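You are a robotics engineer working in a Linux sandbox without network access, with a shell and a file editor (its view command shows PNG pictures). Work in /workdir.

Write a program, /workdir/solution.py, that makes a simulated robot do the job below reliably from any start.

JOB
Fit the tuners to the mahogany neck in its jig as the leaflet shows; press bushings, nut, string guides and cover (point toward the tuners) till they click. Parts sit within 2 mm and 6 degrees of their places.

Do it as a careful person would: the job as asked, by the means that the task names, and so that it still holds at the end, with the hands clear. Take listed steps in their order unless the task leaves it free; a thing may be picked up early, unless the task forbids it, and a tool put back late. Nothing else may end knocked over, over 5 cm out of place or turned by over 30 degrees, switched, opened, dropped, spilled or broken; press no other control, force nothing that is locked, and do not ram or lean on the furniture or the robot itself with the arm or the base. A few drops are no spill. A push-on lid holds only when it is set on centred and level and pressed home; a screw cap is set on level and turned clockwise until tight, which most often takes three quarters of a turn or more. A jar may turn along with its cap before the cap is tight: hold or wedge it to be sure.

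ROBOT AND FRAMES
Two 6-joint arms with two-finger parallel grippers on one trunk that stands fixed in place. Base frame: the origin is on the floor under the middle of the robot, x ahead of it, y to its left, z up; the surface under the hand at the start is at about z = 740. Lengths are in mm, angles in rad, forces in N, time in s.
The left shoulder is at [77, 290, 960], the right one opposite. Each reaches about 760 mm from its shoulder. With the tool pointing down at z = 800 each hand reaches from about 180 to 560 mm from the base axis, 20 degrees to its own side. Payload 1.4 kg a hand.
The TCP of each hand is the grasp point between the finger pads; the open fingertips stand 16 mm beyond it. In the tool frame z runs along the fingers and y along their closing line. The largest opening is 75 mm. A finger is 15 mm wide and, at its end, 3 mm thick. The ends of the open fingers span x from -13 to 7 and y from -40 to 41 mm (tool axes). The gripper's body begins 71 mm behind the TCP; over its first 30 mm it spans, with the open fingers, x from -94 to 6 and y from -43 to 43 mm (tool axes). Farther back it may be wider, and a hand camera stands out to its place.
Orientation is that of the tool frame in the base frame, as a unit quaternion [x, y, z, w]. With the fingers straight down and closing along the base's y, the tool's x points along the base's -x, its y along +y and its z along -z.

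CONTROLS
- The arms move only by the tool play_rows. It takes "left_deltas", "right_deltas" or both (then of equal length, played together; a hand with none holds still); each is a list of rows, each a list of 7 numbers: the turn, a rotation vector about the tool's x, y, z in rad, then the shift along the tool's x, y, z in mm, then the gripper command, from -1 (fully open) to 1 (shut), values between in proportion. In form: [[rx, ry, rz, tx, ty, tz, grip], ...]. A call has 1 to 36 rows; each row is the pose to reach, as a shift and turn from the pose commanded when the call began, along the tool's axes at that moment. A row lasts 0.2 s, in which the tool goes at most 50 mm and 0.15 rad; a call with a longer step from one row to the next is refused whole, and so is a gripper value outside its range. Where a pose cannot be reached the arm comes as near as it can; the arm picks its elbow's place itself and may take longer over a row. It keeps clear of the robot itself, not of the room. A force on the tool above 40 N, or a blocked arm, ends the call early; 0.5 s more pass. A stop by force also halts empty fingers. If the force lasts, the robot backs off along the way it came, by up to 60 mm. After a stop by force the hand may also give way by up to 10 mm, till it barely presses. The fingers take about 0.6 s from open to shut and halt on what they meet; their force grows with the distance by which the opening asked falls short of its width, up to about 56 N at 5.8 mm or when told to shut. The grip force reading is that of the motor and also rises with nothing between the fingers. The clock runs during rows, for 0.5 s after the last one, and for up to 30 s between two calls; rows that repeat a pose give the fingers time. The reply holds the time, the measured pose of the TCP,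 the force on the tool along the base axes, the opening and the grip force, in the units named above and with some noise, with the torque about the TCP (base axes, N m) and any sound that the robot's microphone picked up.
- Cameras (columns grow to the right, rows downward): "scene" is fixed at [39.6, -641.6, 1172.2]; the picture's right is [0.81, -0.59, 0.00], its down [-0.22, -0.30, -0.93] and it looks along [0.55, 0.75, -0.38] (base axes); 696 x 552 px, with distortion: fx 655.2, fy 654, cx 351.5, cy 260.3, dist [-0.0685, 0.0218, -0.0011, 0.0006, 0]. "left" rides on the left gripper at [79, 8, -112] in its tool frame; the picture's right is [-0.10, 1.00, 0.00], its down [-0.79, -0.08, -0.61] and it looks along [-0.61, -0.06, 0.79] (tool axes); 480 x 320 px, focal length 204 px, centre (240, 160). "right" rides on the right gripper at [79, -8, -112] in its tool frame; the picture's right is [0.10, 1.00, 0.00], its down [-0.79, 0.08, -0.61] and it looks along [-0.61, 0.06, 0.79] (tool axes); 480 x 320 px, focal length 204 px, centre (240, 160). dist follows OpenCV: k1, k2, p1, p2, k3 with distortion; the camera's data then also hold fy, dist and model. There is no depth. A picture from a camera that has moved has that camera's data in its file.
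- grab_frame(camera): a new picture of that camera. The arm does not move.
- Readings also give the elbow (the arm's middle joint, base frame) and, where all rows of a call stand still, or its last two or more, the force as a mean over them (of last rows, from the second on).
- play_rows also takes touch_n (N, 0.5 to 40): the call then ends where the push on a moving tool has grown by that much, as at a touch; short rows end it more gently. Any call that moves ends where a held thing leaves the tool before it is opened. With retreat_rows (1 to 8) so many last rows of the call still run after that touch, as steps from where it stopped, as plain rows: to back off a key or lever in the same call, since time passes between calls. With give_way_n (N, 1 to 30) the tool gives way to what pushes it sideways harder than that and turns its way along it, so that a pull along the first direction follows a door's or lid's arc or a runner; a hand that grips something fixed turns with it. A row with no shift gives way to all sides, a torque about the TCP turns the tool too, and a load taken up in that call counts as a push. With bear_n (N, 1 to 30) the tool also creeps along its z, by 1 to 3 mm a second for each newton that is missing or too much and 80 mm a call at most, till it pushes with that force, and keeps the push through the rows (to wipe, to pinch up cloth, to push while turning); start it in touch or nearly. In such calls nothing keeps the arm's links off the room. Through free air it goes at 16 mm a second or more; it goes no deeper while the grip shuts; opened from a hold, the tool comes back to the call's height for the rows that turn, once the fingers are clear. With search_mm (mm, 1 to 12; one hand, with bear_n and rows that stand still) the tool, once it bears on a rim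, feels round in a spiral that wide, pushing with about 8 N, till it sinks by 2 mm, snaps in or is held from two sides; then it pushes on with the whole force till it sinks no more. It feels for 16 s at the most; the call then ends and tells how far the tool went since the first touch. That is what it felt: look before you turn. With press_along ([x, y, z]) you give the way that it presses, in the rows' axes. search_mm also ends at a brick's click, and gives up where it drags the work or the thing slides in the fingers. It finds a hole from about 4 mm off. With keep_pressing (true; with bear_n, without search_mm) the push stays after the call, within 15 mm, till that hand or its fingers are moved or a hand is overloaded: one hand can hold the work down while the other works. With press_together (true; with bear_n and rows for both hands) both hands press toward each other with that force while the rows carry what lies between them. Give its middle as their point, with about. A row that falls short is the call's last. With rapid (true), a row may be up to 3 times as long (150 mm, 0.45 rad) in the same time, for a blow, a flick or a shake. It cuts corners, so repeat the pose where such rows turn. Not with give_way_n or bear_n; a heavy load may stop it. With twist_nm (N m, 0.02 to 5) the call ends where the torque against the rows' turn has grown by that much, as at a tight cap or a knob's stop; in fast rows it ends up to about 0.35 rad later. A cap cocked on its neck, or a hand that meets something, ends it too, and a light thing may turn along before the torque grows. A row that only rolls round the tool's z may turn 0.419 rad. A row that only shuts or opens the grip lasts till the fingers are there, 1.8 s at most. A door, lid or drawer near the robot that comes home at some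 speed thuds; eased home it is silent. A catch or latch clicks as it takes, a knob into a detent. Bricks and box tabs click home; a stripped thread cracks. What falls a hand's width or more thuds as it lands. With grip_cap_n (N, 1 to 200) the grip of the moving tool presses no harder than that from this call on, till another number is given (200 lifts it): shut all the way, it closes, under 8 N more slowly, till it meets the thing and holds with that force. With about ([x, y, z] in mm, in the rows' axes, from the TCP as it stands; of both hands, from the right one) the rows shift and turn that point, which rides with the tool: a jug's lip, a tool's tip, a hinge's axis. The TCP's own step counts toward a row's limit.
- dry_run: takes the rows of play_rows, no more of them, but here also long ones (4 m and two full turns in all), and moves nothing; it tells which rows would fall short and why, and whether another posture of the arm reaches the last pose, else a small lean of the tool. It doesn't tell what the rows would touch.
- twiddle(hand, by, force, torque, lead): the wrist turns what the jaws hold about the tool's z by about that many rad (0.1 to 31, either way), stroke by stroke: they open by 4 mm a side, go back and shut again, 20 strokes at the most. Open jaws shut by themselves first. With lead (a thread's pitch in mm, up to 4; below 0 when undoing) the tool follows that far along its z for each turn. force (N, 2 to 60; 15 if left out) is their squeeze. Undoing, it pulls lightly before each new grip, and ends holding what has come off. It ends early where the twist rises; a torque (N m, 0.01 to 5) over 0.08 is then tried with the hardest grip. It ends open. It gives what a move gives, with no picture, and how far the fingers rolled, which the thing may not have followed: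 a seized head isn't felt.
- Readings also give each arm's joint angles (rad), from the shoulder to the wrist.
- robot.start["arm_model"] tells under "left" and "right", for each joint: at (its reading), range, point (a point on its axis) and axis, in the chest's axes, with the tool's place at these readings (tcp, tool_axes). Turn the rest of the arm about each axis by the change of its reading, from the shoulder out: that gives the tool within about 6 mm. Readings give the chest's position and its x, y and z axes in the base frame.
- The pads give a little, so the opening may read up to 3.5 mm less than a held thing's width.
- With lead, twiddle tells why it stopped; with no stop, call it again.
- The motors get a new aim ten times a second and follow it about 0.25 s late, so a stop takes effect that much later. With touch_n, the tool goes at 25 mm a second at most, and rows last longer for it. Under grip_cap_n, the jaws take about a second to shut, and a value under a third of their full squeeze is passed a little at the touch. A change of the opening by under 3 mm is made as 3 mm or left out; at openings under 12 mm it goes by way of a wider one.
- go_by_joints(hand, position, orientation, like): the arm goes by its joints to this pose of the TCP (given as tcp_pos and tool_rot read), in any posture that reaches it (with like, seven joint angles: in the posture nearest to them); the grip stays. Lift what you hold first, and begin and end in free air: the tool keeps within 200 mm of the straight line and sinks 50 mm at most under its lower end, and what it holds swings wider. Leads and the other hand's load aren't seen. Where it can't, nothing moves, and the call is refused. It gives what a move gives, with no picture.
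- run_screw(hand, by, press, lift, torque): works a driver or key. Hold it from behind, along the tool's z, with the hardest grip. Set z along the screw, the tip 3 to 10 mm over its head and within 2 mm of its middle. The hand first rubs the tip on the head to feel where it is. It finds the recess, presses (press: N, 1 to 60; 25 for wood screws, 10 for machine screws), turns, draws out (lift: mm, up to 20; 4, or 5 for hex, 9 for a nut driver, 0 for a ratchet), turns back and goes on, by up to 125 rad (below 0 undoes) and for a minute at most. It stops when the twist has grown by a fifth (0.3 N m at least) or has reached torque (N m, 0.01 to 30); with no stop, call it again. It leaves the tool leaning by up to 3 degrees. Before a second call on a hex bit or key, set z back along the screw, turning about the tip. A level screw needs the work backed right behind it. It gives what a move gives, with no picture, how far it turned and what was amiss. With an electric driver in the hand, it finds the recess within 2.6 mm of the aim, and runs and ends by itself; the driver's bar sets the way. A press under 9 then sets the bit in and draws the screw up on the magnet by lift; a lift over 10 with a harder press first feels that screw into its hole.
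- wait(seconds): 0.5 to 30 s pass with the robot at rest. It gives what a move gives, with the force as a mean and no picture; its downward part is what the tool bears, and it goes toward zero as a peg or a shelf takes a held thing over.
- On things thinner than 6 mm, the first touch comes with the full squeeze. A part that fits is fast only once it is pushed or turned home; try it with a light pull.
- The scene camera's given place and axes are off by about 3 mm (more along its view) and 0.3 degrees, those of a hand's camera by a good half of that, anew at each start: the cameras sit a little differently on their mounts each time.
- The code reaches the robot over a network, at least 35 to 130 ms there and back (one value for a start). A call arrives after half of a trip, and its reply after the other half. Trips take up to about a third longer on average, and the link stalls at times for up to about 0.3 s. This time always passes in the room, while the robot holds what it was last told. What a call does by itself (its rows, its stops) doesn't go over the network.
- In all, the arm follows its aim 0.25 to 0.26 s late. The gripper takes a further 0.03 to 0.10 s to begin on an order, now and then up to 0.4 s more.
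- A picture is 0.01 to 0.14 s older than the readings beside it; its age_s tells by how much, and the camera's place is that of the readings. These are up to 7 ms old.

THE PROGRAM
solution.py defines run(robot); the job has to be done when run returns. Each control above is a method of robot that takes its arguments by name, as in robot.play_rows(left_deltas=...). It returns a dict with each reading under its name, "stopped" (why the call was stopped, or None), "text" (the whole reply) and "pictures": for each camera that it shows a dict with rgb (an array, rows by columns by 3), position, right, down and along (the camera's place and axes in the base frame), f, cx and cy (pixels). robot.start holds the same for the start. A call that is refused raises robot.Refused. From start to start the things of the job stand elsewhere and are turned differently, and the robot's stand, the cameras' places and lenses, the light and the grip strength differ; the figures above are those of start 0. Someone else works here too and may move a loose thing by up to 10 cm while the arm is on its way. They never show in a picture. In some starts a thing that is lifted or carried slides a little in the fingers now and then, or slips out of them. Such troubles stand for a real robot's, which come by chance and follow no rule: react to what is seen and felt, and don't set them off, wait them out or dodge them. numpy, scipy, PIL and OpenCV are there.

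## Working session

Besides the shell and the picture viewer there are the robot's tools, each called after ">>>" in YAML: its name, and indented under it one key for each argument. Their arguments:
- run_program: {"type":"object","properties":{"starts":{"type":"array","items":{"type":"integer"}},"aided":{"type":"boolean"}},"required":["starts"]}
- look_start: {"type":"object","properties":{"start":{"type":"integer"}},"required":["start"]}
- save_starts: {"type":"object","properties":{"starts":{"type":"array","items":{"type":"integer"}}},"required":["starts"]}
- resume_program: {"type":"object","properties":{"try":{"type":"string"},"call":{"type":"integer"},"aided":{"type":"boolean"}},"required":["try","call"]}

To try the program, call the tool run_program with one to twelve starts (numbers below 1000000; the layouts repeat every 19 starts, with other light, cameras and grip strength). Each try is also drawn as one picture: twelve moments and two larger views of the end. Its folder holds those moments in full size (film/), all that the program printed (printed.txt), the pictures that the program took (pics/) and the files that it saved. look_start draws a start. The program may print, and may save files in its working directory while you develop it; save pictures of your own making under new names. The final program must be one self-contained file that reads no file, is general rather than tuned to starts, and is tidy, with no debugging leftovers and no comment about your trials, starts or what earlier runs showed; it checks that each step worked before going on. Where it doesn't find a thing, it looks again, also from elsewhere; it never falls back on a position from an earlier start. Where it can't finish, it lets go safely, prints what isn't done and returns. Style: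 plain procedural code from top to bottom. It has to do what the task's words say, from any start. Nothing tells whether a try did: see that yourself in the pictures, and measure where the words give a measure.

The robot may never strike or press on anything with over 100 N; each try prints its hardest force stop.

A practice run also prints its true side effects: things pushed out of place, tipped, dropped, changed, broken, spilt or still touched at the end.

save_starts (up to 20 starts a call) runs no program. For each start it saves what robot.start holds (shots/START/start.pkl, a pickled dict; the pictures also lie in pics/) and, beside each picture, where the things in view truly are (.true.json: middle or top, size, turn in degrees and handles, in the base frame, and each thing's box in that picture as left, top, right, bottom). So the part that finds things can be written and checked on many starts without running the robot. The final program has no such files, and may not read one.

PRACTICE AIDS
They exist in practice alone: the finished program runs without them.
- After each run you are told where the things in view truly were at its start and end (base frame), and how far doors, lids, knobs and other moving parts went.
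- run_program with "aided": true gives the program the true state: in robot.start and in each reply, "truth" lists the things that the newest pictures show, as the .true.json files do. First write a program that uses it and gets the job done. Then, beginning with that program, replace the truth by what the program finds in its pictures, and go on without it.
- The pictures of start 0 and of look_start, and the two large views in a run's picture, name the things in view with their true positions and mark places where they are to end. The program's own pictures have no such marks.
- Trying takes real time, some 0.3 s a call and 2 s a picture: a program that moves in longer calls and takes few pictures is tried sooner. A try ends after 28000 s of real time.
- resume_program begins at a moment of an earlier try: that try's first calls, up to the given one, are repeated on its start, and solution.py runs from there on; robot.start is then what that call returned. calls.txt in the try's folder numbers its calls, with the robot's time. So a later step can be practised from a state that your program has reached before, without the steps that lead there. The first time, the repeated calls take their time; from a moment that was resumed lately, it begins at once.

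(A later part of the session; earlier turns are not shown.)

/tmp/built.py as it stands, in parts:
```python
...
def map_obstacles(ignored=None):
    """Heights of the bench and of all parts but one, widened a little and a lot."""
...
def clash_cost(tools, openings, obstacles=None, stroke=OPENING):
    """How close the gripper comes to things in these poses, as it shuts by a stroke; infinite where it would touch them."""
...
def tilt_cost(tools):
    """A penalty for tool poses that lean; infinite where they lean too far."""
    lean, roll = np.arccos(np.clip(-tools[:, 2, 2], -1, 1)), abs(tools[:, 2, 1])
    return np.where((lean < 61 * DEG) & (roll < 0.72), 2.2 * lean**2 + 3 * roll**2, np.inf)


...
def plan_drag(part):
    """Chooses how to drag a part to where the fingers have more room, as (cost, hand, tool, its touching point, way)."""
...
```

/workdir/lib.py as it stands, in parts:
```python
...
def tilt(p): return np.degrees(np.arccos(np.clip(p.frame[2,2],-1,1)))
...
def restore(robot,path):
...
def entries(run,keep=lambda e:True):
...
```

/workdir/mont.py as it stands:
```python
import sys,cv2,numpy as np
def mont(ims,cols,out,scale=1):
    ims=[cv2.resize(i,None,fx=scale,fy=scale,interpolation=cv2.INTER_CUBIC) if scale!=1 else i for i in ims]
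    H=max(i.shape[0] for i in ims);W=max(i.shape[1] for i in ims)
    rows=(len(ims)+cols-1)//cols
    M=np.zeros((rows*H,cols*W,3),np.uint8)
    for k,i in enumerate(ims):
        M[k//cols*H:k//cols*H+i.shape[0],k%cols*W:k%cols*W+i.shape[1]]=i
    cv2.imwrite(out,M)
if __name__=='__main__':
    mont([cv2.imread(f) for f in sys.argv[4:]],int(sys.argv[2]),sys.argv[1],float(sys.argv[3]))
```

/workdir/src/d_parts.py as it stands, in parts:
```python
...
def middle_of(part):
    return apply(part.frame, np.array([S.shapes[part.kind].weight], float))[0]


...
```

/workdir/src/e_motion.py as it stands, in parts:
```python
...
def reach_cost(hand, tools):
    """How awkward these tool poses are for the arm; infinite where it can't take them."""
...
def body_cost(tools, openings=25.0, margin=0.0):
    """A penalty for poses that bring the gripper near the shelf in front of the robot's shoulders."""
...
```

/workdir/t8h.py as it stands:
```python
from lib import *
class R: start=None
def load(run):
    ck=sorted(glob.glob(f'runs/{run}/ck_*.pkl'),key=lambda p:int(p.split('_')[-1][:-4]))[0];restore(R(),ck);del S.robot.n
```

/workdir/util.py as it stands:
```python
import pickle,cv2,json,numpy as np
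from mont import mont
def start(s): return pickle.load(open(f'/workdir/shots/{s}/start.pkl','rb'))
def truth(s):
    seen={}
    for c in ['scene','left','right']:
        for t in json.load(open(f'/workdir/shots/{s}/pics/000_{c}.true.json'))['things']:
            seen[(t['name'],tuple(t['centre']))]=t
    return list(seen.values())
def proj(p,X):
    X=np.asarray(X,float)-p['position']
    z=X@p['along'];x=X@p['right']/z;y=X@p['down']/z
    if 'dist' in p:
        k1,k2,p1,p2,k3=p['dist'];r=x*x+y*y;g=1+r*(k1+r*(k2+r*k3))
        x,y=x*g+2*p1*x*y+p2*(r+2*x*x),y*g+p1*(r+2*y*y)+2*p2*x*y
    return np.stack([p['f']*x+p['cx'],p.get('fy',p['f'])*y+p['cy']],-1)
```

```bash
cd /workdir && cat src/e_motion.py && sed -n 112,170p src/f_survey.py
```

```text
# ---------------------------------------------------------------- moving the arms

STIFFNESS = np.array([80, 80, 80, 10, 10, 10]) * 1e3  # of the joints, in N mm a rad
PRELOAD = 5.0  # the force with which the tool stays on a part between two pushes
MOST_STRAIN = 0.183  # in rad; an arm whose big joints are wound up farther counts as blocked
WINDUP_LIMITS = np.array([0.015, 0.015, 0.015, 0.04, 0.04, 0.04])
TRUNK = np.array([(0, 0, 829), (148, 425, 27)])  # the middle and the half sizes of the shelf, in the base frame
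# Balls that enclose the gripper: centre, radius, and the share of the opening by which each moves outward.
GRIPPER_BALLS = np.array([(87, 0, -126, 25, 0), (-21, 11, -71, 45, 0), (-52, 0, -150, 42, 0), (-101, 29, -50, 5, 0),
                          (0, 0, 3, 21, 0.5), (-15, -8, -35, 41, 0.5), (-82, 13, -67, 26, 0.5)])
PARKED = {"left": pose(pointing_down(0.6), (250, 500, 930)), "right": pose(pointing_down(-0.6), (250, -520, 930))}


def other(hand):
    return HANDS[hand == "left"]


def reach_cost(hand, tools):
    """How awkward these tool poses are for the arm; infinite where it can't take them."""
    angles = joint_angles(hand, shifted(tools, S.origin))
    offsets = S.state[ARM_STATE[hand]][:6]
    room = np.minimum(angles - offsets - LOWER, UPPER - angles + offsets).min(-1)
    cost = 5 * np.maximum(1.55 - angles[..., 2], 0) ** 2 + 12 * np.maximum(0.3 - room, 0) ** 2
    return np.where((room > 0.06) & (angles[..., 2] > 0.62), cost, np.inf)


def body_cost(tools, openings=25.0, margin=0.0):
    """A penalty for poses that bring the gripper near the shelf in front of the robot's shoulders."""
    centres = GRIPPER_BALLS[:, :3] + np.reshape(openings, (-1, 1, 1)) * GRIPPER_BALLS[:, 4:] * Y
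    points = apply(shifted(tools, S.origin), np.concatenate([centres, centres * [1, -1, 1]], 1))
    beyond = abs(points - TRUNK[0]) - TRUNK[1]
    room = (length(np.maximum(beyond, 0)) + np.minimum(beyond.max(-1), 0) - np.tile(GRIPPER_BALLS[:, 3], 2)).min(-1) - margin
    return np.where(room > -2, (np.maximum(14 - room, 0) / 6) ** 2, np.inf)


def with_lag(hand, reading, angles, lag):
    """The command that lies ahead of a reading by these joint angles, and by those that bear the load."""
    axes, points, frame = joint_axes(hand, angles)
    strain = np.cross(axes, reading[:3, 3] - points)[:, 2] * S.arm[hand].load / STIFFNESS
    return joint_axes(hand, angles + lag + strain)[2] @ inverse(frame) @ reading


def relax(hand):
    """Takes the arm's command to be just what it reads."""
    arm = S.arm[hand]
    arm.lag, arm.windup, arm.command = np.zeros(6), np.zeros(6), arm.reading


def command_of(hand):
    """The command that rows have to start from, so that it can't creep far ahead of a tool that is held back."""
    arm = S.arm[hand]
    expected = with_lag(hand, arm.reading, arm.angles, arm.lag + arm.windup)
    if arm.load or arm.command is None:
        arm.command = expected
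    surplus = twist_between(expected, arm.command)
    return twisted(expected, surplus * (1 - 9 / max(length(surplus * [100, 100, 100, 1, 1, 1]), 9)))


def rows_for(hand, start, commands):
    steps = inverse(start) @ np.array(commands)
    turns = turn_of(steps)
    for before, vector in zip(turns, turns[1:]):
        if length(vector - before) > np.pi:
            vector -= 2 * np.pi * unit(vector)
    return np.c_[turns, steps[:, :3, 3], np.full(len(steps), S.arm[hand].grip)].tolist()


def play(hand, rows, **options):
    """Plays rows, and notices when a part leaves the fingers."""
    steps = np.vstack([np.r_[np.zeros(6), rows[0][6]], rows])
    splits = np.maximum(length(np.diff(steps[:, :3], axis=0)) / 0.14, length(np.diff(steps[:, 3:6], axis=0)) / 45).astype(int) + 1
    rows = np.vstack([np.linspace(before, row, count + 1)[1:] for before, row, count in zip(steps, steps[1:], splits)])[:36]
    reply = call("play_rows", **{hand + "_deltas": rows.tolist()}, **options)
    take_readings(reply)
    if reply["stopped"]:
        relax(hand)
    elif "out of reach" in reply["text"] or S.arm[hand].command is None:
        S.arm[hand].command = None
    else:
        S.arm[hand].command = S.arm[hand].command @ pose(turn(rows[-1, :3]), rows[-1, 3:6])
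    for each in HANDS:
        check_grip(each)
    return reply


def check_grip(hand):
    arm = S.arm[hand]
    if arm.held and not max(arm.held.width - 4.5, 2.5) < arm.width < arm.held.width + 2.5:
        note("lost", width=arm.width, at=tool_pose(hand)[:3, 3])
        kind, arm.held, arm.load = arm.held.kind, None, 0.0
        S.missed_at = None if kind == "neck" else tool_pose(hand)[:3, 3]
        raise Setback(f"the {kind} isn't in the fingers as it should be")


def friction_band(angles):
    """How far each joint trails its command while it turns; the shoulder's friction grows with its load."""
    spread = UPPER_ARM * np.sin(angles[1]) + FOREARM * np.sin(angles[1] + angles[2] - ELBOW_BEND)
    return np.array([0.004, 0.004 + 2.4e-5 * spread, 0.0085, 0.0065, 0.006, 0.005])


def follow(hand, readings, **options):
    """Leads the arm through these readings, allowing for the friction in its joints.

    arm.lag tells where each joint's command stands in the band within which the joint sticks,
    and arm.windup how far it has gone beyond that while the tool was held up.
    """
    arm = S.arm[hand]
    path = joint_angles(hand, np.array([arm.reading, *readings]))
    path = np.where(np.isnan(path), arm.angles, path)
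    start, commands = command_of(hand), []
    for reading, before, angles in zip(readings, path, path[1:]):
        pull = np.clip(abs(angles - before) / 0.001 - 0.3, 0, 1)
        arm.lag = arm.lag + pull * (np.sign(angles - before) * friction_band(angles) - arm.lag)
        commands.append(with_lag(hand, reading, angles, arm.lag))
    arm.windup = np.zeros(6)
    return play(hand, rows_for(hand, start, commands), **options)


def jacobian(hand, point):
    """The twist about a point of the tool that each joint makes."""
    arm = S.arm[hand]
    axes, points, _ = joint_axes(hand, arm.angles)
    lever = (arm.reading @ np.r_[point, 1])[:3] - points
    return np.c_[axes, np.cross(axes, lever)].T


def nudge(hand, tool, point, stiffness, pace=3.0):
    """A small move that brings a point of the tool to its place, at the cost of a slight turn.

    Turning a joint backward is unsure, so joints that would have to are left out where others can do the job.
    """
    arm, now = S.arm[hand], tool_pose(hand)
    miss = twist_between(now @ pose(position=point), tool @ pose(position=point))
    weights = np.r_[stiffness, 1, 1, 1]
    slopes, band = jacobian(hand, point) * weights[:, None], friction_band(arm.angles)
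    best = (np.inf, None)
    for used in np.ndindex((2,) * 6):
        active = slopes * used
        step = np.linalg.solve(active.T @ active + 400 * np.eye(6), active.T @ (weights * miss))
        doubt = (0.14 * abs(np.sign(step) * band - arm.lag) + 0.0003) * used
        cost = np.sum((weights * miss - active @ step) ** 2) + np.sum((slopes * doubt) ** 2) + 400 * step @ step
        best = min(best, (cost, step), key=lambda option: option[0])
    step, start, angles = best[1], arm.reading, arm.angles
    edge = np.where(step != 0, np.sign(step) * band, arm.lag)
    lag = arm.lag + 0.8 * (edge - arm.lag)
    count, kept = int(length(miss[3:]) / pace) + 1, np.clip(arm.windup, -WINDUP_LIMITS, WINDUP_LIMITS) * (miss[5] < 0.5)
    commands = [with_lag(hand, start, angles, lag + kept + step * (k + 1) / count) for k in range(count)]
    reply = play(hand, rows_for(hand, command_of(hand), commands))
    moved = arm.angles - angles
    note("nudge", ask=(step * 1e3).round().astype(int).tolist(), got=(moved * 1e3).round().astype(int).tolist(), surplus=twist_between(with_lag(hand, arm.reading, arm.angles, edge), arm.reading if arm.command is None else arm.command))
    if not reply["stopped"]:
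        ahead = lag + step - moved
        arm.lag = np.where((moved * step > 0) & (abs(moved) > 0.0015), edge, np.clip(ahead, -band, band))
        held_up = slopes[5] @ (moved - step) > min(1.0, -0.6 * miss[5]) and miss[5] < -0.5
        arm.windup = (kept + ahead - arm.lag) * held_up
    return reply


def press(hand, point, peaks):
    """Pushes straight down through a point of the tool and eases off again, harder each time, until something clicks.

    Each joint is wound up by just the torque that it has to bear, so that the soft wrist doesn't fold.
    """
    arm = S.arm[hand]
    start, angles, strain = arm.reading, arm.angles, -jacobian(hand, point)[5] / STIFFNESS
    command = command_of(hand)
    peaks = np.unique(np.minimum(peaks, MOST_STRAIN / abs(strain[:3]).max()))
    swells = [PRELOAD + (peak - PRELOAD) * np.sin(np.linspace(0, np.pi, 30)) for peak in peaks]
    for forces in [np.linspace(0, PRELOAD, 8), *swells]:
        commands = [with_lag(hand, start, angles, arm.lag + force * strain) for force in forces]
        reply = play(hand, rows_for(hand, command, commands))
        command = commands[-1]
        note("press", force=forces.max(), read=arm.force, moved=twist_between(start @ pose(position=point), arm.reading @ pose(position=point)))
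        if S.clicks > 0 or reply["stopped"]:
            break
    if not reply["stopped"]:
        play(hand, rows_for(hand, command, straight(command, start, 10)))
    arm.lag, arm.windup = np.zeros(6), np.zeros(6)


def bear(hand, load):
    """Winds the joints up to carry this weight."""
    arm = S.arm[hand]
    before = with_lag(hand, arm.reading, arm.angles, arm.lag)
    arm.load, arm.command = load, None
    play(hand, rows_for(hand, before, straight(before, with_lag(hand, arm.reading, arm.angles, arm.lag), 3)))


def straight(start, end, pace):
    twist = twist_between(start, end)
    count = int(max(length(twist[3:]) / pace, length(twist[:3]) / min(0.1, pace / 100))) + 1
    return [twisted(start, twist * k / count) for k in range(1, count + 1)]


def glide(hand, tool, pace=20.0, **options):
    """Moves the tool straight to a pose, at so many mm a row."""
    readings = straight(S.arm[hand].reading, reading_for(hand, tool), pace)
    for first in range(0, len(readings), 36):
        reply = follow(hand, readings[first:first + 36], **options)
        if reply["stopped"]:
            break
    return reply


def miss_of(hand, tool, point=12 * Z):
    """How far a point of the tool is from where it would be in this pose."""
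    return (tool @ np.r_[point, 1] - tool_pose(hand) @ np.r_[point, 1])[:3]


def settle(hand, tool, across, along, tries, point=12 * Z, pace=3.0, lever=0.0):
    """Nudges the tool until its point is so near its place, sideways and in height; a swing counts as at this lever."""
    def is_near():
        miss = miss_of(hand, tool, point)
        note("settle", miss=miss, across=across, q3=S.arm[hand].angles[2], swing=twist_between(tool_pose(hand), tool)[2] / DEG)
        return np.hypot(length(miss[:2]), lever * twist_between(tool_pose(hand), tool)[2]) < across and abs(miss[2]) < along

    for _ in range(tries):
        if is_near() or nudge(hand, tool, point, [70, 70, max(70, 2 * lever)], pace)["stopped"]:
            break
    return is_near()


def clear_height():
    """The height at which the tool, with what it holds, passes over all that is on the bench."""
    kinds = [arm.held.kind for arm in S.arm.values() if arm.held]
    return 895.0 if "neck" in kinds else 838.0 if kinds and not kinds[0].endswith("tuner") else 850.0


def rise(hand):
    """Lifts the tool, drawing it toward the shoulder where the arm is too short."""
    tool = tool_pose(hand)
    if tool[2, 3] < clear_height() - 8:
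        glide(hand, above(hand, tool, clear_height()))


def above(hand, tool, height):
    """The nearest pose at this height over a tool pose that the arm can take."""
    inward = unit((np.array([60, 300 * SIDE[hand], 0]) - S.origin - tool[:3, 3]) * [1, 1, 0])
    lifted = shifted(tool, Z * max(height - tool[2, 3], 0))
    options = np.array([twisted(lifted, np.r_[np.cross(Z, inward) * lean, inward * back])
                        for back in (0, 10, 25, 50) for lean in (0, 0.1, 0.2, 0.35)])
    return options[np.argmin(np.minimum(reach_cost(hand, options) + 0.3 * body_cost(options, S.arm[hand].width), 50) + 0.3 * np.arange(len(options)))]


def sweep(hand, tool, pace=30.0):
    """Swings the arm through free air by its joints, never lower than on a straight line."""
    arm, goal = S.arm[hand], reading_for(hand, tool)
    start, end = arm.angles, joint_angles(hand, goal)
    if np.isnan(end).any():
        raise Setback(f"a place is out of the {hand} arm's reach")
    shares = np.linspace(0, 1, 41)
    path = np.array([joint_axes(hand, start + share * (end - start))[2] for share in shares])
    misfit = twist_between(path[0], arm.reading), twist_between(path[-1], goal)
    path = np.array([twisted(step, (1 - share) * misfit[0] + share * misfit[1]) for step, share in zip(path, shares)])
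    path[:, 2, 3] = np.maximum(path[:, 2, 3], np.linspace(path[0, 2, 3], path[-1, 2, 3], 41))
    effort = np.maximum(length(np.diff(path[:, :3, 3], axis=0)) / pace, length(turn_of(inverse(path[:-1]) @ path[1:])) / (pace / 260))
    effort = np.r_[0, np.cumsum(effort + 1e-9)]
    count = int(effort[-1]) + 1
    places = np.interp(np.arange(1, count + 1) * effort[-1] / count, effort, np.arange(41))
    readings = [twisted(path[k], (place - k) * twist_between(path[k], path[k + 1]))
                for place, k in zip(places, np.minimum(places.astype(int), 39))]
    for first in range(0, count, 24):
        if follow(hand, readings[first:first + 24])["stopped"]:
            raise Setback(f"the {hand} arm was stopped on its way")
    arm.command = None


def park(hand):
    if length(S.arm[hand].reading[:3, 3] - PARKED[hand][:3, 3]) > 60 and not S.arm[hand].held:
        rise(hand)
        sweep(hand, shifted(PARKED[hand], -S.origin))


def travel(hand, tool, slack=10.0):
    """Takes the tool up, across and down to within so much of a pose, with the other arm out of the way."""
    park(other(hand))
    S.active = hand
    rise(hand)
    sweep(hand, above(hand, tool, clear_height()))
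    for _ in range(2):
        if length(miss_of(hand, tool)) > 5 and glide(hand, tool)["stopped"]:
            raise Setback(f"the {hand} hand was stopped")
    if length(miss_of(hand, tool)) > slack:
        raise Setback(f"the {hand} hand didn't get to its place")


def can_reach(hand, tools):
    """Asks the robot whether the arm gets through these poses without meeting the robot's body, and notes if it doesn't."""
    arm, readings = S.arm[hand], [reading_for(hand, tool) for tool in tools]
    end = joint_angles(hand, readings[0])
    if not np.isnan(end).any():
        park(other(hand))
        way = np.array([joint_axes(hand, angles)[2] for angles in np.linspace(arm.angles, end, 6)[1:-1]])
        way[:, 2, 3] = np.maximum(way[:, 2, 3], np.linspace(arm.reading[2, 3], readings[0][2, 3], 6)[1:-1])
        if "fall short" not in call("dry_run", **{hand + "_deltas": rows_for(hand, command_of(hand), [*way, *readings])})["text"]:
            return True
    arm.refused.append(tools[-1])
    return False


def set_fingers(hand, width, **options):
    """Opens or shuts the fingers to a width; 0 shuts them with force."""
    S.arm[hand].grip = float(np.clip(1 - width / 37.5, -1, 1))
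    return play(hand, [[0, 0, 0, 0, 0, 0, S.arm[hand].grip]] * 2, **options)


def viewpoint(hand, target, distance, yaw=None, steepness=18 * DEG):
    """A tool pose from which the camera sees the target from this far, well ahead of the fingers."""
    outward = target + S.origin - [60, 300 * SIDE[hand], 0]
    wanted = np.arctan2(outward[1], outward[0]) if yaw is None else yaw
    options, costs = [], []
    for swing in np.arange(-90, 91, 15) * DEG:
        for pitch in np.arange(-20, 41, 10) * DEG:
            rotation = pointing_down(wanted + swing, pitch)
            sight = rotation @ [-np.sin(steepness), 0, np.cos(steepness)]
            options.append(pose(rotation, target - distance * sight - rotation @ S.arm[hand].mount[:3, 3]))
            costs.append(abs(swing) + 2 * abs(pitch))
    options = np.array(options)
    options[:, 2, 3] = np.maximum(options[:, 2, 3], 825)
    nearness = np.maximum(170 - (options @ S.arm[hand].mount)[:, 0, 3] - S.origin[0], 0) / 20
    costs = costs + reach_cost(hand, options) + body_cost(options, S.arm[hand].width, 10) + nearness
    return options[np.argmin(costs)], np.min(costs)
    note("survey", views=views, found=S.parts)


def overview(targets, distance, widest=9.0):
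    """Pictures of these places on the bench, each by the hand that gets there most easily."""
    costs = [{hand: viewpoint(hand, np.r_[target, 750.0], distance)[1] + 0.004 * length(target + S.origin[:2] - [200, 300 * SIDE[hand]])
              for hand in HANDS} for target in targets]
    views = []
    for hand in sorted(HANDS, key=lambda each: each != S.active):
        for target, cost in zip(targets, costs):
            tool = viewpoint(hand, np.r_[target, 750.0], distance)[0]
            if hand == min(cost, key=cost.get) and cost[hand] < np.inf and can_reach(hand, [tool]):
                travel(hand, tool, np.inf)
                views.append(look(hand, widest))
    return views


def recount(views, area):
    """Strikes off the loose parts that have left an area, and adds those that are new in it."""
    map_ground()
    for part in [part for part in S.parts if not part.fitted and not part.lodged]:
        showing = views_on(views, middle_of(part))
        if showing and all(low < at < high for at, (low, high) in zip(middle_of(part), area)):
            seen = refit(part.kind, showing, part.frame, np.diag([0.01, 0.01, 0.02, 1, 1, 0.1]))
            if seen.colour < 0.1:
                S.parts.remove(part)
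    found = find_parts(views, area, S.parts)
    S.parts += found
    note("recount", views=views, found=found)


def loose_parts(kind):
    return [part for part in S.parts if part.kind == kind and not part.fitted]


def take_stock(kind):
    """Looks round the place where a part went missing; if none of this kind is at hand, at those like it, and then all over."""
    if S.missed_at is not None:
        x, y = np.clip(S.missed_at[:2], [-90, -280], [110, 480])
        S.missed_at = None
        corners = [(x + i * 55, y + j * 55) for i, j in ((-1, -1), (1, -1), (1, 1), (-1, 1))]
        recount(overview(np.array(corners), 210), ((max(x - 140, TABLE_FRONT), min(x + 140, 215)), (max(y - 140, -400), min(y + 140, 620))))
    while kind and not loose_parts(kind):
        alike = [part for part in S.parts if S.shapes[part.kind].colour == S.shapes[kind].colour
                 and not (part.fitted or part.lodged or part.inspected)]
        if not alike:
            break
        look_closer(min(alike, key=lambda part: part.edges))
    if kind and not loose_parts(kind):
        S.searches += 1
        targets = np.array(SURVEY["right"] + SURVEY["left"] + [(0, 0), (0, 160), (0, 320)]) + 45 * np.sin(S.searches * np.array([2.1, 1.3]))
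        views = overview(targets, 190)
        S.parts = [part for part in S.parts if part.fitted or part.lodged]
        recount(views, ((TABLE_FRONT, 215), (-400, 620)))
```

```bash
cd /workdir && cat sb.sh t10.py show.py t31.py; cat runs/059_start2/printed.txt | head -50
```

```text
#!/bin/bash
# sb.sh RUN lo hi : condensed log
awk -v a=$2 -v b=$3 '$1>=a && $1<=b' runs/$1/log.txt | grep -v ' nudge \| settle \| press force\| carried \| jig moved\| seated ' | sed -e 's/np.float64//g; s/  */ /g; s/\[ /[/g; s/ \]/]/g; s/views\?=//; s/part=//; s/change=/ch=/; s/ slid=False.*//; s/move=hand=//; s/trouble=//' | cut -c1-${4:-150}
# t10.py RUN name lo hi : moves of things, by the truth
import sys;from lib import *
run=sys.argv[1];name=sys.argv[2];lo=int(sys.argv[3]) if len(sys.argv)>3 else 0;hi=int(sys.argv[4]) if len(sys.argv)>4 else 1e9
seen=set()
for e in entries(run,lambda e:lo<=e['call']<=hi):
    r=[(*map(int,t['centre']),int(t.get('yaw') or 0) if len(sys.argv)>5 else '',t.get('tilt')) for t in e.get('truth') or [] if name in t['name']]
    new=[x for x in r if x not in seen];seen|=set(r)
    if new: print(e['call'],e['what'],*['(%s)'%' '.join(str(a) for a in x if a!='') for x in new],end='; ')
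print()
from lib import *
import os
sel=sys.argv[2].split(',');lo,hi=(int(a) for a in sys.argv[3:5]) if len(sys.argv)>4 else (0,1e9);ims=[]
full=os.environ.get('FULL');sz=int(os.environ.get('SZ',220))
for e in entries(sys.argv[1],lambda e:(e['what'] in sel or str(e['call']) in sel or sel==['all']) and lo<=e['call']<=hi):
    for v in e.get('views',[e['view']] if 'view' in e else []):
        P=e.get('found') or ([e['part']] if e.get('part') is not None else [])
        if full or not P: im=bgr(v.rgb,.8)
        else: im=overlay(v,[] if os.environ.get('RAW') else P,mid(P[0]),S.shapes[P[0].kind].radius*(.75 if 'tuner' in P[0].kind else 1)+int(os.environ.get('PAD',8)),sz)
        ims.append(text(im,'%d %s'%(e['call'],e['what'])))
mont(ims,3 if max(i.shape[1] for i in ims)>400 else min(len(ims),1400//sz),'v/a.png')
# re-runs held / before fits with the present code, and lists measure results
import lib
from t8h import *
import os
NAME={'bushing':'bushing','far tuner':'bass','near tuner':'treble','nut':'nut','cover':'cover','guide':'guide'}
def near(e,p,c,lim=7):
    T=[np.array(t['centre']) for t in e['truth'] or [] if NAME[p.kind] in t['name']]
    if not T: return None
    d=[mid(p)+c-t for t in T];k=np.argmin(length(np.array(d)));return d[k] if length(d[k])<lim else None
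rows={}
for d in sorted(sum((glob.glob(f'runs/{p}*') for p in sys.argv[1:]),[])):
    run=os.path.basename(d);load(run);c=S.origin.copy()
    E=list(entries(run,lambda e:e['what'] in('measure','held','before')))
    for lim in(18,5,3):
        D=[near(e,e['part'],c,lim) for e in E if e['what']=='measure' and e['part'].edges>.3];D=[x for x in D if x is not None]
        if D: c=c-np.median(D,0)
    for e in E:
        S.body=e['body'];map_ground();p=e['part']
        if e['what']=='measure': print(p.kind.split()[-1][:3],'c%.2f e%.2f'%(p.colour,p.edges),'ok' if near(e,p,c,2.5) is not None else 'BAD',end='; ');continue
        if e['what']=='held' and not(length(p.frame[:2,3])<130 and p.frame[2,3]>765): continue
        V=[fat(e['view'])];s=unit(mid(p)-V[0].camera[:3,3]);l=unit(np.cross(Z,s));M=np.array([s,l,np.cross(s,l)])
        ch=e['change'];F0=pose(turn(-ch[:3])@p.frame[:3,:3],p.frame[:3,3]-ch[3:])
        if e['what']=='held':
            tool=V[0].camera@inverse(S.arm[V[0].hand].mount);S.arm[V[0].hand].held=Record(kind=p.kind,frame=inverse(tool)@F0)
            lib.look=lambda h:V[0];lib.tool_pose=lambda h:tool
            try: see_held(V[0].hand)
            except Setback: continue
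            F=tool@S.arm[V[0].hand].held.frame
        else: F=refit(p.kind,V,F0,np.diag([0.01,0.01,0.02,1,1,0.1]),star([0,0,0,2,2,0])).frame
        for tag,G in(('prior',F0),('old',p.frame),('new',F)):
            r=near(e,Record(kind=p.kind,frame=G),c)
            if r is not None: rows.setdefault((e['what'],p.kind.split()[-1],tag),[]).append(M@r)
    print()
for k in sorted(rows):
    R=np.array(rows[k])
    if len(R)>3: print(k,len(R),R.mean(0),R.std(0))
bushing 3: the bushing won't go into its place
bushing 6: no arm gets at the bushing
bushing 6: no arm gets at the bushing
bushing 6: no arm gets at the bushing
bushing 6: the bushing has slid in the fingers
the nut: the nut doesn't sit in its place
the cover: no arm gets at the cover
the cover: no arm gets at the cover
the cover: no arm gets at the cover
the cover: no arm gets at the cover
the cover: no arm gets at the cover
the cover: the left hand didn't get to its place
the cover: the left hand didn't get to its place
the cover: no arm gets at the cover
the cover: no arm gets at the cover
the cover: no arm gets at the cover
the cover: no arm gets at the cover
the cover: no arm gets at the cover
the cover: no arm gets at the cover
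the cover: no arm gets at the cover
Not done: the cover, string guide 1, string guide 2, the last check of the neck
2059 1317s
```

```bash
cd /workdir && cat t17.py t8h.py lib.py | head -150; ls runs/059_start2 | head -30; ./sb.sh 059_start2 1500 2100 170 | head -90
```

```text
# offline planner test: random poses of parts, on each layout's bench
from t8h import *
import collections
load(sys.argv[1]); rng=np.random.default_rng(int(sys.argv[2])); kinds=sys.argv[4:]
print(S.origin)
S.body['neck']=S.body['jig']@pose(position=770.3*Z);S.parts=[];S.setbacks=0
for x,y in POSTS:
    k,f=tuner_place(x,y);p=new_part(k,f,edges=1.);p.fitted=True;S.parts.append(p)
fixed=list(S.parts)
G={'bushing':(21,40,12.6),'guide':(19,70.2,7.6),'nut':(0,103.3,20),'cover':(0,74,10.9)}
UPS={'bushing':tipped((0,63,180)),'guide':tipped((0,73,180)),'nut':[Y,-Y,Z,-Z],'cover':[Z,-Z,*tipped((38,-38))]}
for kind in kinds:
  for up in UPS[kind]:
    res=[]
    for n in range(int(sys.argv[3])):
        S.parts=list(fixed);map_obstacles()
        while True:
            spot=np.array([rng.uniform(-195,-56),rng.uniform(-80,430),0]);spot[2]=ground_at(spot[None])[0]
            f=rested(kind,(turn(Z*rng.uniform(0,7))@with_up(np.array(up,float)))[None],spot)[0]
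            P=apply(f,S.shapes[kind].hull);gap=(P[:,2]-ground_at(P)).min()
            ring=spot+np.array([(3,0,0),(-3,0,0),(0,3,0),(0,-3,0)])
            if spot[2]<750 and gap>-.3 and np.ptp(ground_at(ring))<.1 and spot[0]+S.origin[0]>160: break
        p=new_part(kind,f if S.shapes[kind].spins else upright_spin(f),edges=1.);S.parts.append(p);map_obstacles(p);t0=time.time()
        m=plan_move(p,on_neck(*G[kind]),3.5)
        if m.cost<np.inf: res.append('%.0f%s'%(m.cost,'' if m.direct else 's'))
        else:
            L=apply(inverse(S.body['strip']),spot[None])[0]
            res.append('NO(x%.0f y%.0f z%.0f sx%.0f pick %.0f drag %.0f)'%(spot[0]+S.origin[0],spot[1],spot[2],L[0],min(pick_costs(h,p).min() for h in HANDS),plan_drag(p)[0]))
    print(kind,np.round(up,1),' '.join(res),'%.1fs'%(time.time()-t0))
from lib import *
class R: start=None
def load(run):
    ck=sorted(glob.glob(f'runs/{run}/ck_*.pkl'),key=lambda p:int(p.split('_')[-1][:-4]))[0];restore(R(),ck);del S.robot.n
# development: loads the source parts into this namespace
import glob,pickle,sys,time
for f in sorted(glob.glob('/workdir/src/*.py')): exec(compile(open(f).read(),f,'exec'))
from mont import mont
from util import start,truth
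np.set_printoptions(precision=2,suppress=True,linewidth=180)
def bgr(v,gamma=1): return np.ascontiguousarray((np.clip(v[:,:,::-1]/255.,0,1)**gamma*255).astype(np.uint8))
def replay(path,each=None):
    D=pickle.load(open(path,'rb'));cur={}
    begin(Record(start=D['start'],grab_frame=lambda camera:{'pictures':{camera:cur['p']}}));expect_bench();V=[];first=True
    for h in HANDS[::-1]:
        cur['p']=D['start']['pictures'][h];v=snap(h);n=nest_in(v)
        try: fit_fingers(h,[(v,S.arm[h].width)])
        except Setback as e: print(e)
        if n is None: print('no nest',h);continue
        if first: S.origin=S.origin+n;v=snap(h);first=False
        anchor(v);V.append(v);v.tag='start';v.k=-1
    if each: each()
    for k,e in enumerate(D['log']):
        if e['cam']=='scene': continue
        take_readings(e['read']);cur['p']=e['pic'];v=look(e['cam']);v.tag=e['tag'];v.k=k;v.truth=e['truth'];V.append(v)
    return V
def draw(v,pts,col=(0,0,255),im=None,sc=1):
    if im is None: im=cv2.resize(bgr(v.rgb),None,fx=sc,fy=sc,interpolation=cv2.INTER_CUBIC)
    uv,z=project(v.camera,pts)
    for u,w in (uv[z>20]+.5)*sc-.5:
        if abs(u)+abs(w)<1e4: cv2.circle(im,(int(round(u)),int(round(w))),0 if sc<3 else 1,col,-1)
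    return im
def markpts():
    F=np.array([S.body[n] for n in BODY_STATE])[S.marks[:,16].astype(int)]
    return np.einsum('nij,nj->ni',F[:,:3,:3],S.marks[:,:3])+F[:,:3,3]
def ortho(V,x0,x1,y0,y1,z,sc,F=np.eye(4),pw=6):
    # picture right = +y, down = +x (so that it is seen from above, unmirrored)
    gy,gx=np.meshgrid(np.arange(y0,y1,1/sc),np.arange(x0,x1,1/sc));P=apply(F,np.stack([gx,gy,gx*0+z],-1).reshape(-1,3)).reshape(gx.shape+(3,));A=0;W=1e-30
    for v in V:
        if v.matches<60: continue
        uv,d=project(v.camera,P);ok=(d>20)&(uv[...,0]>0)&(uv[...,0]<479)&(uv[...,1]>0)&(uv[...,1]<319)
        uv=uv.astype('f4');ok&=cv2.remap(v.mask,uv,None,0)==0
        w=ok*((v.camera[2,3]-P[...,2])/np.maximum(d,20)**3*1e4)**pw
        A=A+cv2.remap(v.rgb,uv,None,cv2.INTER_CUBIC)*w[...,None];W=W+w
    return A/W[...,None]
def grid(im,x0,y0,sc,step=10):
    for k in range(int(np.ceil(y0/step)),int((y0+im.shape[1]/sc)/step)+1):
        u=int(round((k*step-y0)*sc));cv2.line(im,(u,0),(u,8),(0,255,255));cv2.putText(im,str(k*step),(u-10,20),0,.4,(0,255,255))
        for j in range(int(np.ceil(x0/step)),int((x0+im.shape[0]/sc)/step)+1):
            w=int(round((j*step-x0)*sc));cv2.drawMarker(im,(u,w),(0,255,255),0,3)
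            cv2.putText(im,str(j*step),(2,w+4),0,.4,(0,255,255))
    return im
def slim(v): return Record(**{**vars(v),'rgb':v.rgb.astype(np.uint8),'tone':None,'mat':S.arm[v.hand].mat if not hasattr(v,'mat') else v.mat})
def fat(v):
    rgb=v.rgb.astype('f4');l=np.log(rgb+2)
    return Record(**{**vars(v),'rgb':rgb,'tone':np.dstack([l[...,0]-l[...,1],l[...,2]-l[...,1],l[...,1]])-v.mat})
def extra(r): return [l for l in r['text'].split('\n') if not l.startswith(('left_','right_','chest','time_s','left joints','right joints','head pan','truth'))]
def overlay(v,parts,c,half,out=200):
    uv,d=project(v.camera,np.array(c,float));r=half*204/d;k=out/(2*r);A=np.array([[k,0,out/2-.5-k*uv[0]],[0,k,out/2-.5-k*uv[1]]])
    im=cv2.warpAffine(bgr(v.rgb,.8),A,(out,out),flags=cv2.INTER_CUBIC)
    for p in parts:
        P=visible_edges(S.shapes[p.kind],p.frame[None],v,110)[0][0]
        for u,w in project(v.camera,P)[0]*k+A[:,2]:
            if 0<=u<out-1 and 0<=w<out-1: im[int(w+.5),int(u+.5)]=(255,0,255)
    return im
def mid(p):
    C=np.vstack([b.corners for b in S.shapes[p.kind].solids]);return apply(p.frame,((C.min(0)+C.max(0))/2)[None])[0]
def dg(T): return np.r_[turn_of(T),T[:3,3]]
def tilt(p): return np.degrees(np.arccos(np.clip(p.frame[2,2],-1,1)))
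def text(im,t): cv2.putText(im,t,(2,12),0,.42,(0,255,255));return im
LOG=[]
def note(what,**k):
    if not hasattr(S.robot,'n'): return
    def sl(v):
        v=slim(v);v.maps=v.slopes=None;v.rgb=cv2.imencode('.png',v.rgb)[1];v.mask=cv2.imencode('.png',v.mask)[1];return v
    e=dict(what=what,call=S.robot.n,**k)
    if 'view' in e: e['view']=sl(e['view'])
    if 'views' in e: e['views']=[sl(v) for v in e['views']]
    for n in ('part',):
        if n in e and e[n] is not None: e[n]=Record(**vars(e[n]))
    if 'found' in e: e['found']=[Record(**vars(p)) for p in e['found']]
    if what not in('settle','nudge','press'): e['truth']=S.robot.truth;e['body']=dict(S.body)
    if what not in('settle','nudge','press'):
        with open('notes.pkls','ab') as o: pickle.dump(e,o)
    def f(x):
        if isinstance(x,np.ndarray) and x.shape==(6,): return str(np.r_[x[:3]/DEG,x[3:]].round(1))
        if isinstance(x,Record) and hasattr(x,'kind'): return '<%s %s t%.0f c%.2f e%.2f>'%(x.kind,x.frame[:3,3].round(1),tilt(x),getattr(x,'colour',0),getattr(x,'edges',0))
        if isinstance(x,Record) and hasattr(x,'matches'): return 'm%d/%d'%(x.matches,x.neck_matches)
        if isinstance(x,Record): return ' '.join(f'{a}={f(b)}' for a,b in vars(x).items() if not (isinstance(b,np.ndarray) and b.ndim>1))
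        if isinstance(x,list): return ','.join(map(f,x))
        if isinstance(x,float): return '%.2f'%x
        if isinstance(x,np.ndarray): return str(x.round(1))
        return str(x)
    with open('log.txt','a') as o: print(S.robot.n,what,*[f'{a}={f(b)}' for a,b in k.items()],file=o)
def checkpoint(name=None):
    d={k:v for k,v in vars(S).items() if k not in('robot','shapes','grips','obstacles','ground','footing','reply','seen')}
    pickle.dump(d,open(f'ck_{S.robot.n}.pkl','wb'));note('checkpoint',name=name)
def restore(robot,path):
    S.missed_at=None;S.searches=0;S.clicks=0;S.neck_known=True;S.setbacks=0;S.done=1
    vars(S).update(pickle.load(open(path,'rb')));S.robot=robot;robot.n=int(path.split('_')[-1][:-4]);S.shapes=part_shapes();S.grips=part_grips();S.reply=robot.start
    if len(S.state)==86:
        S.state=np.r_[S.state,np.zeros(6)];P=np.eye(92)*1e-10;P[:86,:86]=S.spread;S.spread=P;S.body['jig']=np.eye(4);S.marks[S.marks[:,16]<0,16]=3
    for a in S.arm.values(): a.load=getattr(a,'load',0.);a.windup=getattr(a,'windup',np.zeros(6));a.refused=getattr(a,'refused',[]);a.command=getattr(a,'command',None)
    for p in S.parts: p.failed=getattr(p,'failed',[]);p.tries=getattr(p,'tries',0);p.lodged=getattr(p,'lodged',False);p.inspected=getattr(p,'inspected',False);p.edges=getattr(p,'edges',1.)
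    S.parts=[p for k,p in enumerate(S.parts) if not any(q.kind==p.kind and length(q.frame[:3,3]-p.frame[:3,3])<3 for q in S.parts[k+1:])]
    map_obstacles()
def savelog(): pickle.dump(dict(log=[],origin=S.origin,cradle=getattr(S,'cradle',None)),open('notes.pkl','wb'))
class Refused(Exception): pass
def entries(run,keep=lambda e:True):
    import os
    d='/workdir/runs/'+run if os.path.isdir('/workdir/runs/'+run) else glob.glob(f'/workdir/runs/{run}*')[0]
    f=open(d+'/notes.pkls','rb');S.shapes=getattr(S,'shapes',None) or part_shapes()
    while True:
        try: e=pickle.load(f)
        except EOFError: return
        if not keep(e): continue
        for v in e.get('views',[e['view']] if 'view' in e else []): v.rgb=cv2.imdecode(v.rgb,-1);v.mask=cv2.imdecode(v.mask,-1)
        yield e
def tru(name,zmin=770):
    r=[]
    for t in S.robot.truth or []:
calls.txt
ck_1048.pkl
ck_1121.pkl
ck_131.pkl
ck_1383.pkl
ck_1649.pkl
ck_180.pkl
ck_222.pkl
ck_269.pkl
ck_312.pkl
ck_359.pkl
ck_369.pkl
ck_467.pkl
ck_539.pkl
ck_649.pkl
ck_86.pkl
ck_973.pkl
film
film.png
log.txt
notes.pkl
notes.pkls
pics
printed.txt
solution.py
1505 held m181/64 <nut [-1. 104.4 802.2] t1 c0.31 e0.66> ch=[-0.6 -0. 0. 0. -0.6 0.3]
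1511 slide landed=3.30 off=[4.5 -0.3 1.7] swing=[0. 0.2 -0.3]
1512 slide landed=3.30 off=[4.1 -0.1 1.8] swing=[-0.2 -0.1 -0.4]
1513 slide landed=3.30 off=[3.9 -0.1 2.1] swing=[-0.8 -0.5 -0.1]
1527 measure m151/137,m326/155 <nut [3.4 104.9 792.6] t3 c0.42 e0.56> off=[2.6 1.7 0. 2.4 -0.2 1.7]
1550 measure m149/134,m324/151,m76/4,m143/25 <nut [4.4 105.3 790.6] t1 c0.23 e0.55> off=[-1.1 -0.2 -0.6 3.5 0.3 -0.3]
1550 setback the nut doesn't sit in its place
1563 plan right width=43.00 direct=True cost=2.86
1567 before m184/68 <nut [4.2 106.1 790.6] t1 c0.56 e0.47> ch=[0.5 0. -0.4 -0.3 1. 0.]
1572 shut miss=[0.3 0.3 -0.4 0.3 -0.8 0.3] width=41.90
1578 held m49/0 <nut [8.5 -299.5 751.] t0 c0.80 e0.48> ch=[-0.3 0.1 0.2 -0.1 0.1 -0.1]
1581 aside off=[0.2 0. -0.1 -0.1 0. -0.3] <nut [10. -300. 740.] t0 c0.00 e0.00>
1593 inspect m116/0,m34/0 <nut [9.9 -300. 739.7] t0 c0.00 e1.00> found=<nut [9.2 -300.3 740.2] t0 c1.15 e0.50>
1593 slots lead=0.21
1595 plan right width=4.50 direct=True cost=1.14
1600 before m85/18 <nut [10.4 -299.7 740.2] t0 c0.89 e0.58> ch=[-0. -0.1 0.2 1.3 0.6 0.]
1606 shut miss=[-0.3 -0.5 0.1 1.5 -0.1 0.1] width=3.90
1613 held m205/124 <nut [-1.7 106.1 802.3] t0 c-0.53 e0.55> ch=[-0.1 -0. -0.3 -1.1 0.3 -0.2]
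1619 slide landed=2.76 off=[2.4 -2.5 2.5] swing=[-0. 0.4 -0.4]
1620 slide landed=2.76 off=[1.3 0.7 0.4] swing=[-0.6 0.1 0.1]
1621 slide landed=2.76 off=[1.1 0.7 0.5] swing=[-0.5 0.1 0.1]
1634 measure m312/149,m72/38 <nut [0.6 104. 792.] t10 c0.58 e0.52> off=[-10. 0.3 -0.1 0.6 -1.4 1.2]
1634 pressplan hand=right cost=-0.50 yaw=0 pitch=5
1644 touch <nut [0.6 104. 792.] t10 c0.00 e1.00> miss=[-0.1 -0.5 -0.1]
1646 >> play_rows heard: snap
1649 checkpoint name=the nut
1656 inspect m66/0,m74/0 <cover [-163.1 359.1 743.3] t39 c0.89 e0.58> found=<cover [-163.2 358.9 742.4] t39 c0.76 e0.51>
1656 plan move=None
1656 setback no arm gets at the cover
1676 measure m51/36,m163/23 <cover [0.6 77.8 784.] t8 c-0.71 e0.19> off=[6.3 -5. -0.6 -0.2 1.8 5.6]
1686 inspect m57/0,m83/0 <cover [-163.2 358.9 742.4] t39 c0.76 e0.51> found=<cover [-162. 358.7 742.9] t39 c0.78 e0.56>
1686 plan move=None
1686 setback no arm gets at the cover
1705 measure m49/36,m162/16 <cover [0.4 76. 783.5] t8 c-0.70 e0.17> off=[6.4 -4.1 0.3 -0.4 0.1 5.1]
1715 inspect m76/0,m79/0 <cover [-162. 358.7 742.9] t39 c0.78 e0.56> found=<cover [-163. 358.3 742.4] t40 c0.81 e0.54>
1715 plan move=None
1715 setback no arm gets at the cover
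1735 measure m49/36,m153/15 <cover [1. 77.8 783.9] t10 c-0.71 e0.17> off=[8.1 -6.6 0.6 0.1 1.7 5.5]
1746 inspect m73/0,m82/0 <cover [-163. 358.3 742.4] t40 c0.81 e0.54> found=<cover [-162.8 357.5 742.4] t40 c0.78 e0.52>
1746 plan move=None
1746 setback no arm gets at the cover
1765 measure m49/33,m172/20 <cover [0.3 75.9 781.3] t11 c-0.68 e0.13> off=[6.7 8.7 2.3 -0.6 -0.1 2.9]
1775 inspect m62/0,m79/0 <cover [-162.8 357.5 742.4] t40 c0.78 e0.52> found=<cover [-162.6 358.1 742.7] t39 c0.80 e0.48>
1775 plan move=None
1775 setback no arm gets at the cover
1795 measure m52/40,m166/18 <cover [-0.5 74.8 781.7] t10 c-0.67 e0.11> off=[5.2 8.2 1.2 -1.4 -1. 3.3]
1805 inspect m70/0,m76/0 <cover [-162.6 358.1 742.7] t39 c0.80 e0.48> found=<cover [-159.6 353.6 747.1] t40 c0.71 e0.46>
1809 plan left width=36.10 direct=False cost=23.72
1811 >> play_rows left hand out of reach, approached as far as the arm can: row 3 (row 3: the arm would meet the robot's body; short by 9.0 mm and 0.0 rad)
1812 >> play_rows left hand out of reach, approached as far as the arm can: row 1 (row 1: the arm would meet the robot's body; short by 13.0 mm and 0.0 rad)
1812 setback the left hand didn't get to its place
1833 measure m81/65,m227/75 <cover [1.2 77.3 781.7] t9 c-0.87 e0.17> off=[-8.3 -2.9 -2.4 0.3 1.2 3.3]
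1840 inspect m73/0,m82/0 <cover [-159.6 353.6 747.1] t40 c0.71 e0.46> found=<cover [-159. 354.3 747.3] t40 c0.83 e0.49>
1844 plan left width=20.80 direct=False cost=19.22
1845 >> play_rows left hand out of reach, approached as far as the arm can: row 11 (row 11: the arm would meet the robot's body; short by 12.0 mm and 0.035 rad)
1846 >> play_rows left hand out of reach, approached as far as the arm can: row 1 (row 1: the arm would meet the robot's body; short by 15.0 mm and 0.017 rad)
1847 >> play_rows left hand out of reach, approached as far as the arm can: row 1 (row 1: the arm would meet the robot's body; short by 17.0 mm and 0.017 rad)
1847 setback the left hand didn't get to its place
1867 measure m79/65,m221/67 <cover [0.8 77.7 782.5] t8 c-0.84 e0.16> off=[7. 4.4 0.4 -0.1 1.8 4.1]
1874 inspect m72/0,m81/0 <cover [-159. 354.3 747.3] t40 c0.83 e0.49> found=<cover [-162.9 358. 742.5] t39 c0.82 e0.53>
1874 plan move=None
1874 setback no arm gets at the cover
1895 measure m55/42,m203/68 <cover [1.9 78.6 782.1] t9 c-0.81 e0.21> off=[8.3 -3.3 0.5 1. 2.6 3.7]
1905 inspect m73/0,m79/0 <cover [-162.9 358. 742.5] t39 c0.82 e0.53> found=<cover [-162.9 357.9 742.4] t39 c0.71 e0.49>
1905 plan move=None
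1905 setback no arm gets at the cover
1925 measure m56/43,m180/72 <cover [1.4 78.4 782.6] t6 c-0.79 e0.19> off=[4. -4.7 -2. 0.6 2.3 4.2]
1935 inspect m71/0,m76/0 <cover [-162.9 357.9 742.4] t39 c0.71 e0.49> found=<cover [-163. 357.3 742.7] t39 c0.69 e0.53>
1935 plan move=None
1935 setback no arm gets at the cover
1955 measure m50/36,m186/56 <cover [-0.9 75.2 781.9] t10 c-0.75 e0.12> off=[-1.8 9.9 -5.8 -1.9 -0.8 3.5]
1965 inspect m71/0,m82/0 <cover [-163. 357.3 742.7] t39 c0.69 e0.53> found=<cover [-159.6 354.8 746.5] t40 c0.72 e0.51>
1965 plan move=None
1965 setback no arm gets at the cover
1986 measure m55/41,m189/55 <cover [1.9 78.4 782.2] t8 c-0.81 e0.20> off=[7.8 -2.1 0.2 1. 2.4 3.8]
1996 inspect m79/0,m83/0 <cover [-159.6 354.8 746.5] t40 c0.72 e0.51> found=<cover [-162.3 357.8 742.8] t38 c0.73 e0.43>
1996 plan move=None
1996 setback no arm gets at the cover
2017 measure m57/42,m186/54 <cover [0.8 78.2 782.8] t5 c-0.81 e0.18> off=[4.2 -1.9 -1.1 -0.1 2.2 4.4]
2027 inspect m72/0,m83/0 <cover [-162.3 357.8 742.8] t38 c0.73 e0.43> found=<cover [-162.9 358.2 742.3] t40 c0.74 e0.49>
2027 plan move=None
2027 setback no arm gets at the cover
2047 measure m56/44,m196/60 <cover [1.1 78.5 783.] t6 c-0.77 e0.22> off=[4.9 -3.2 -1.3 0.2 2.6 4.6]
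2057 inspect m66/0,m82/0 <cover [-162.9 358.2 742.3] t40 c0.74 e0.49> found=<cover [-162.4 357.9 743.] t39 c0.80 e0.52>
2057 plan move=None
2057 setback no arm gets at the cover
```

```bash
cd /workdir && python show.py 059_start2 inspect 1650 1690 && cp v/a.png v/b.png && FULL=1 python show.py 059_start2 inspect 1650 1690 && python t10.py 059_start2 cover 0 2100 y; cat > t32.py <<'E'
from t8h import *
class R: start=None
restore(R(),'runs/059_start2/ck_1649.pkl');del S.robot.n
print(S.origin)
for p in S.parts: print(p.kind,p.fitted,middle_of(p),tilt(p))
e=[e for e in entries('059_start2',lambda e:e['what']=='inspect' and e['call']==1656)][0]
p=e['found'][0];S.parts=[q for q in S.parts if q.kind!='cover']+[p];map_obstacles(p)
print(p.frame)
g=S.grips['cover'];T=p.frame@g.tools;o=g.widths+OPENING
tc=tilt_cost(T);ok=tc<np.inf;print('tilt ok',ok.sum())
cl=clash_cost(T,o);print('clash ok',(ok&(cl<np.inf)).sum())
bc=body_cost(T,o);rc=reach_cost('left',T)
m=ok&(cl<np.inf)
print('body ok',(m&(bc<np.inf)).sum(),'reach ok',(m&(rc<np.inf)).sum())
for k in np.nonzero(m)[0][::3]: print(g.widths[k],T[k,:3,2],T[k,:3,0],'%.1f %.1f %.1f %.1f'%(tc[k],cl[k],bc[k],rc[k]))
print(plan_drag(p)[0])
E
python t32.py | head -80
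```

```text
86 survey (176 192 746 -119 40); 
[ 326.6  -176.22    0.  ]
cover False [-166.46  360.87  747.93] 38.93545670703964
guide False [-96.26 345.81 744.91] 73.01682676298569
guide False [-98.71 236.1  744.9 ] 73.01332430842791
far tuner True [ 23.88 -39.67 767.19] 0.36095299678007753
far tuner True [ 23.92   0.32 767.48] 0.3633324959176453
far tuner True [ 23.96  40.28 767.56] 0.3772185687533199
near tuner True [-22.11 -39.63 767.5 ] 0.5461288267065425
near tuner True [-22.12   0.37 767.69] 0.4625945534376229
near tuner True [-22.12  40.42 767.42] 0.9349115198864743
bushing True [ 22.04 -38.41 784.48] 0.1287582934037387
bushing True [-19.65 -38.36 784.5 ] 0.10650722265090572
bushing True [ 21.04   1.75 784.46] 0.1400067069281463
bushing True [-20.71   1.26 784.53] 0.1446641991865624
bushing True [ 21.73  41.33 784.56] 0.1448823101372396
bushing True [-20.47  41.26 784.59] 0.11197679665966324
nut True [  0.66 105.48 795.85] 0.08712115880590689
[[  -0.68   -0.49   -0.55 -163.16]
 [   0.37   -0.87    0.31  358.89]
 [  -0.64    0.      0.77  742.35]
 [   0.      0.      0.      1.  ]]
tilt ok 1343
clash ok 0
body ok 0 reach ok 0
inf
```

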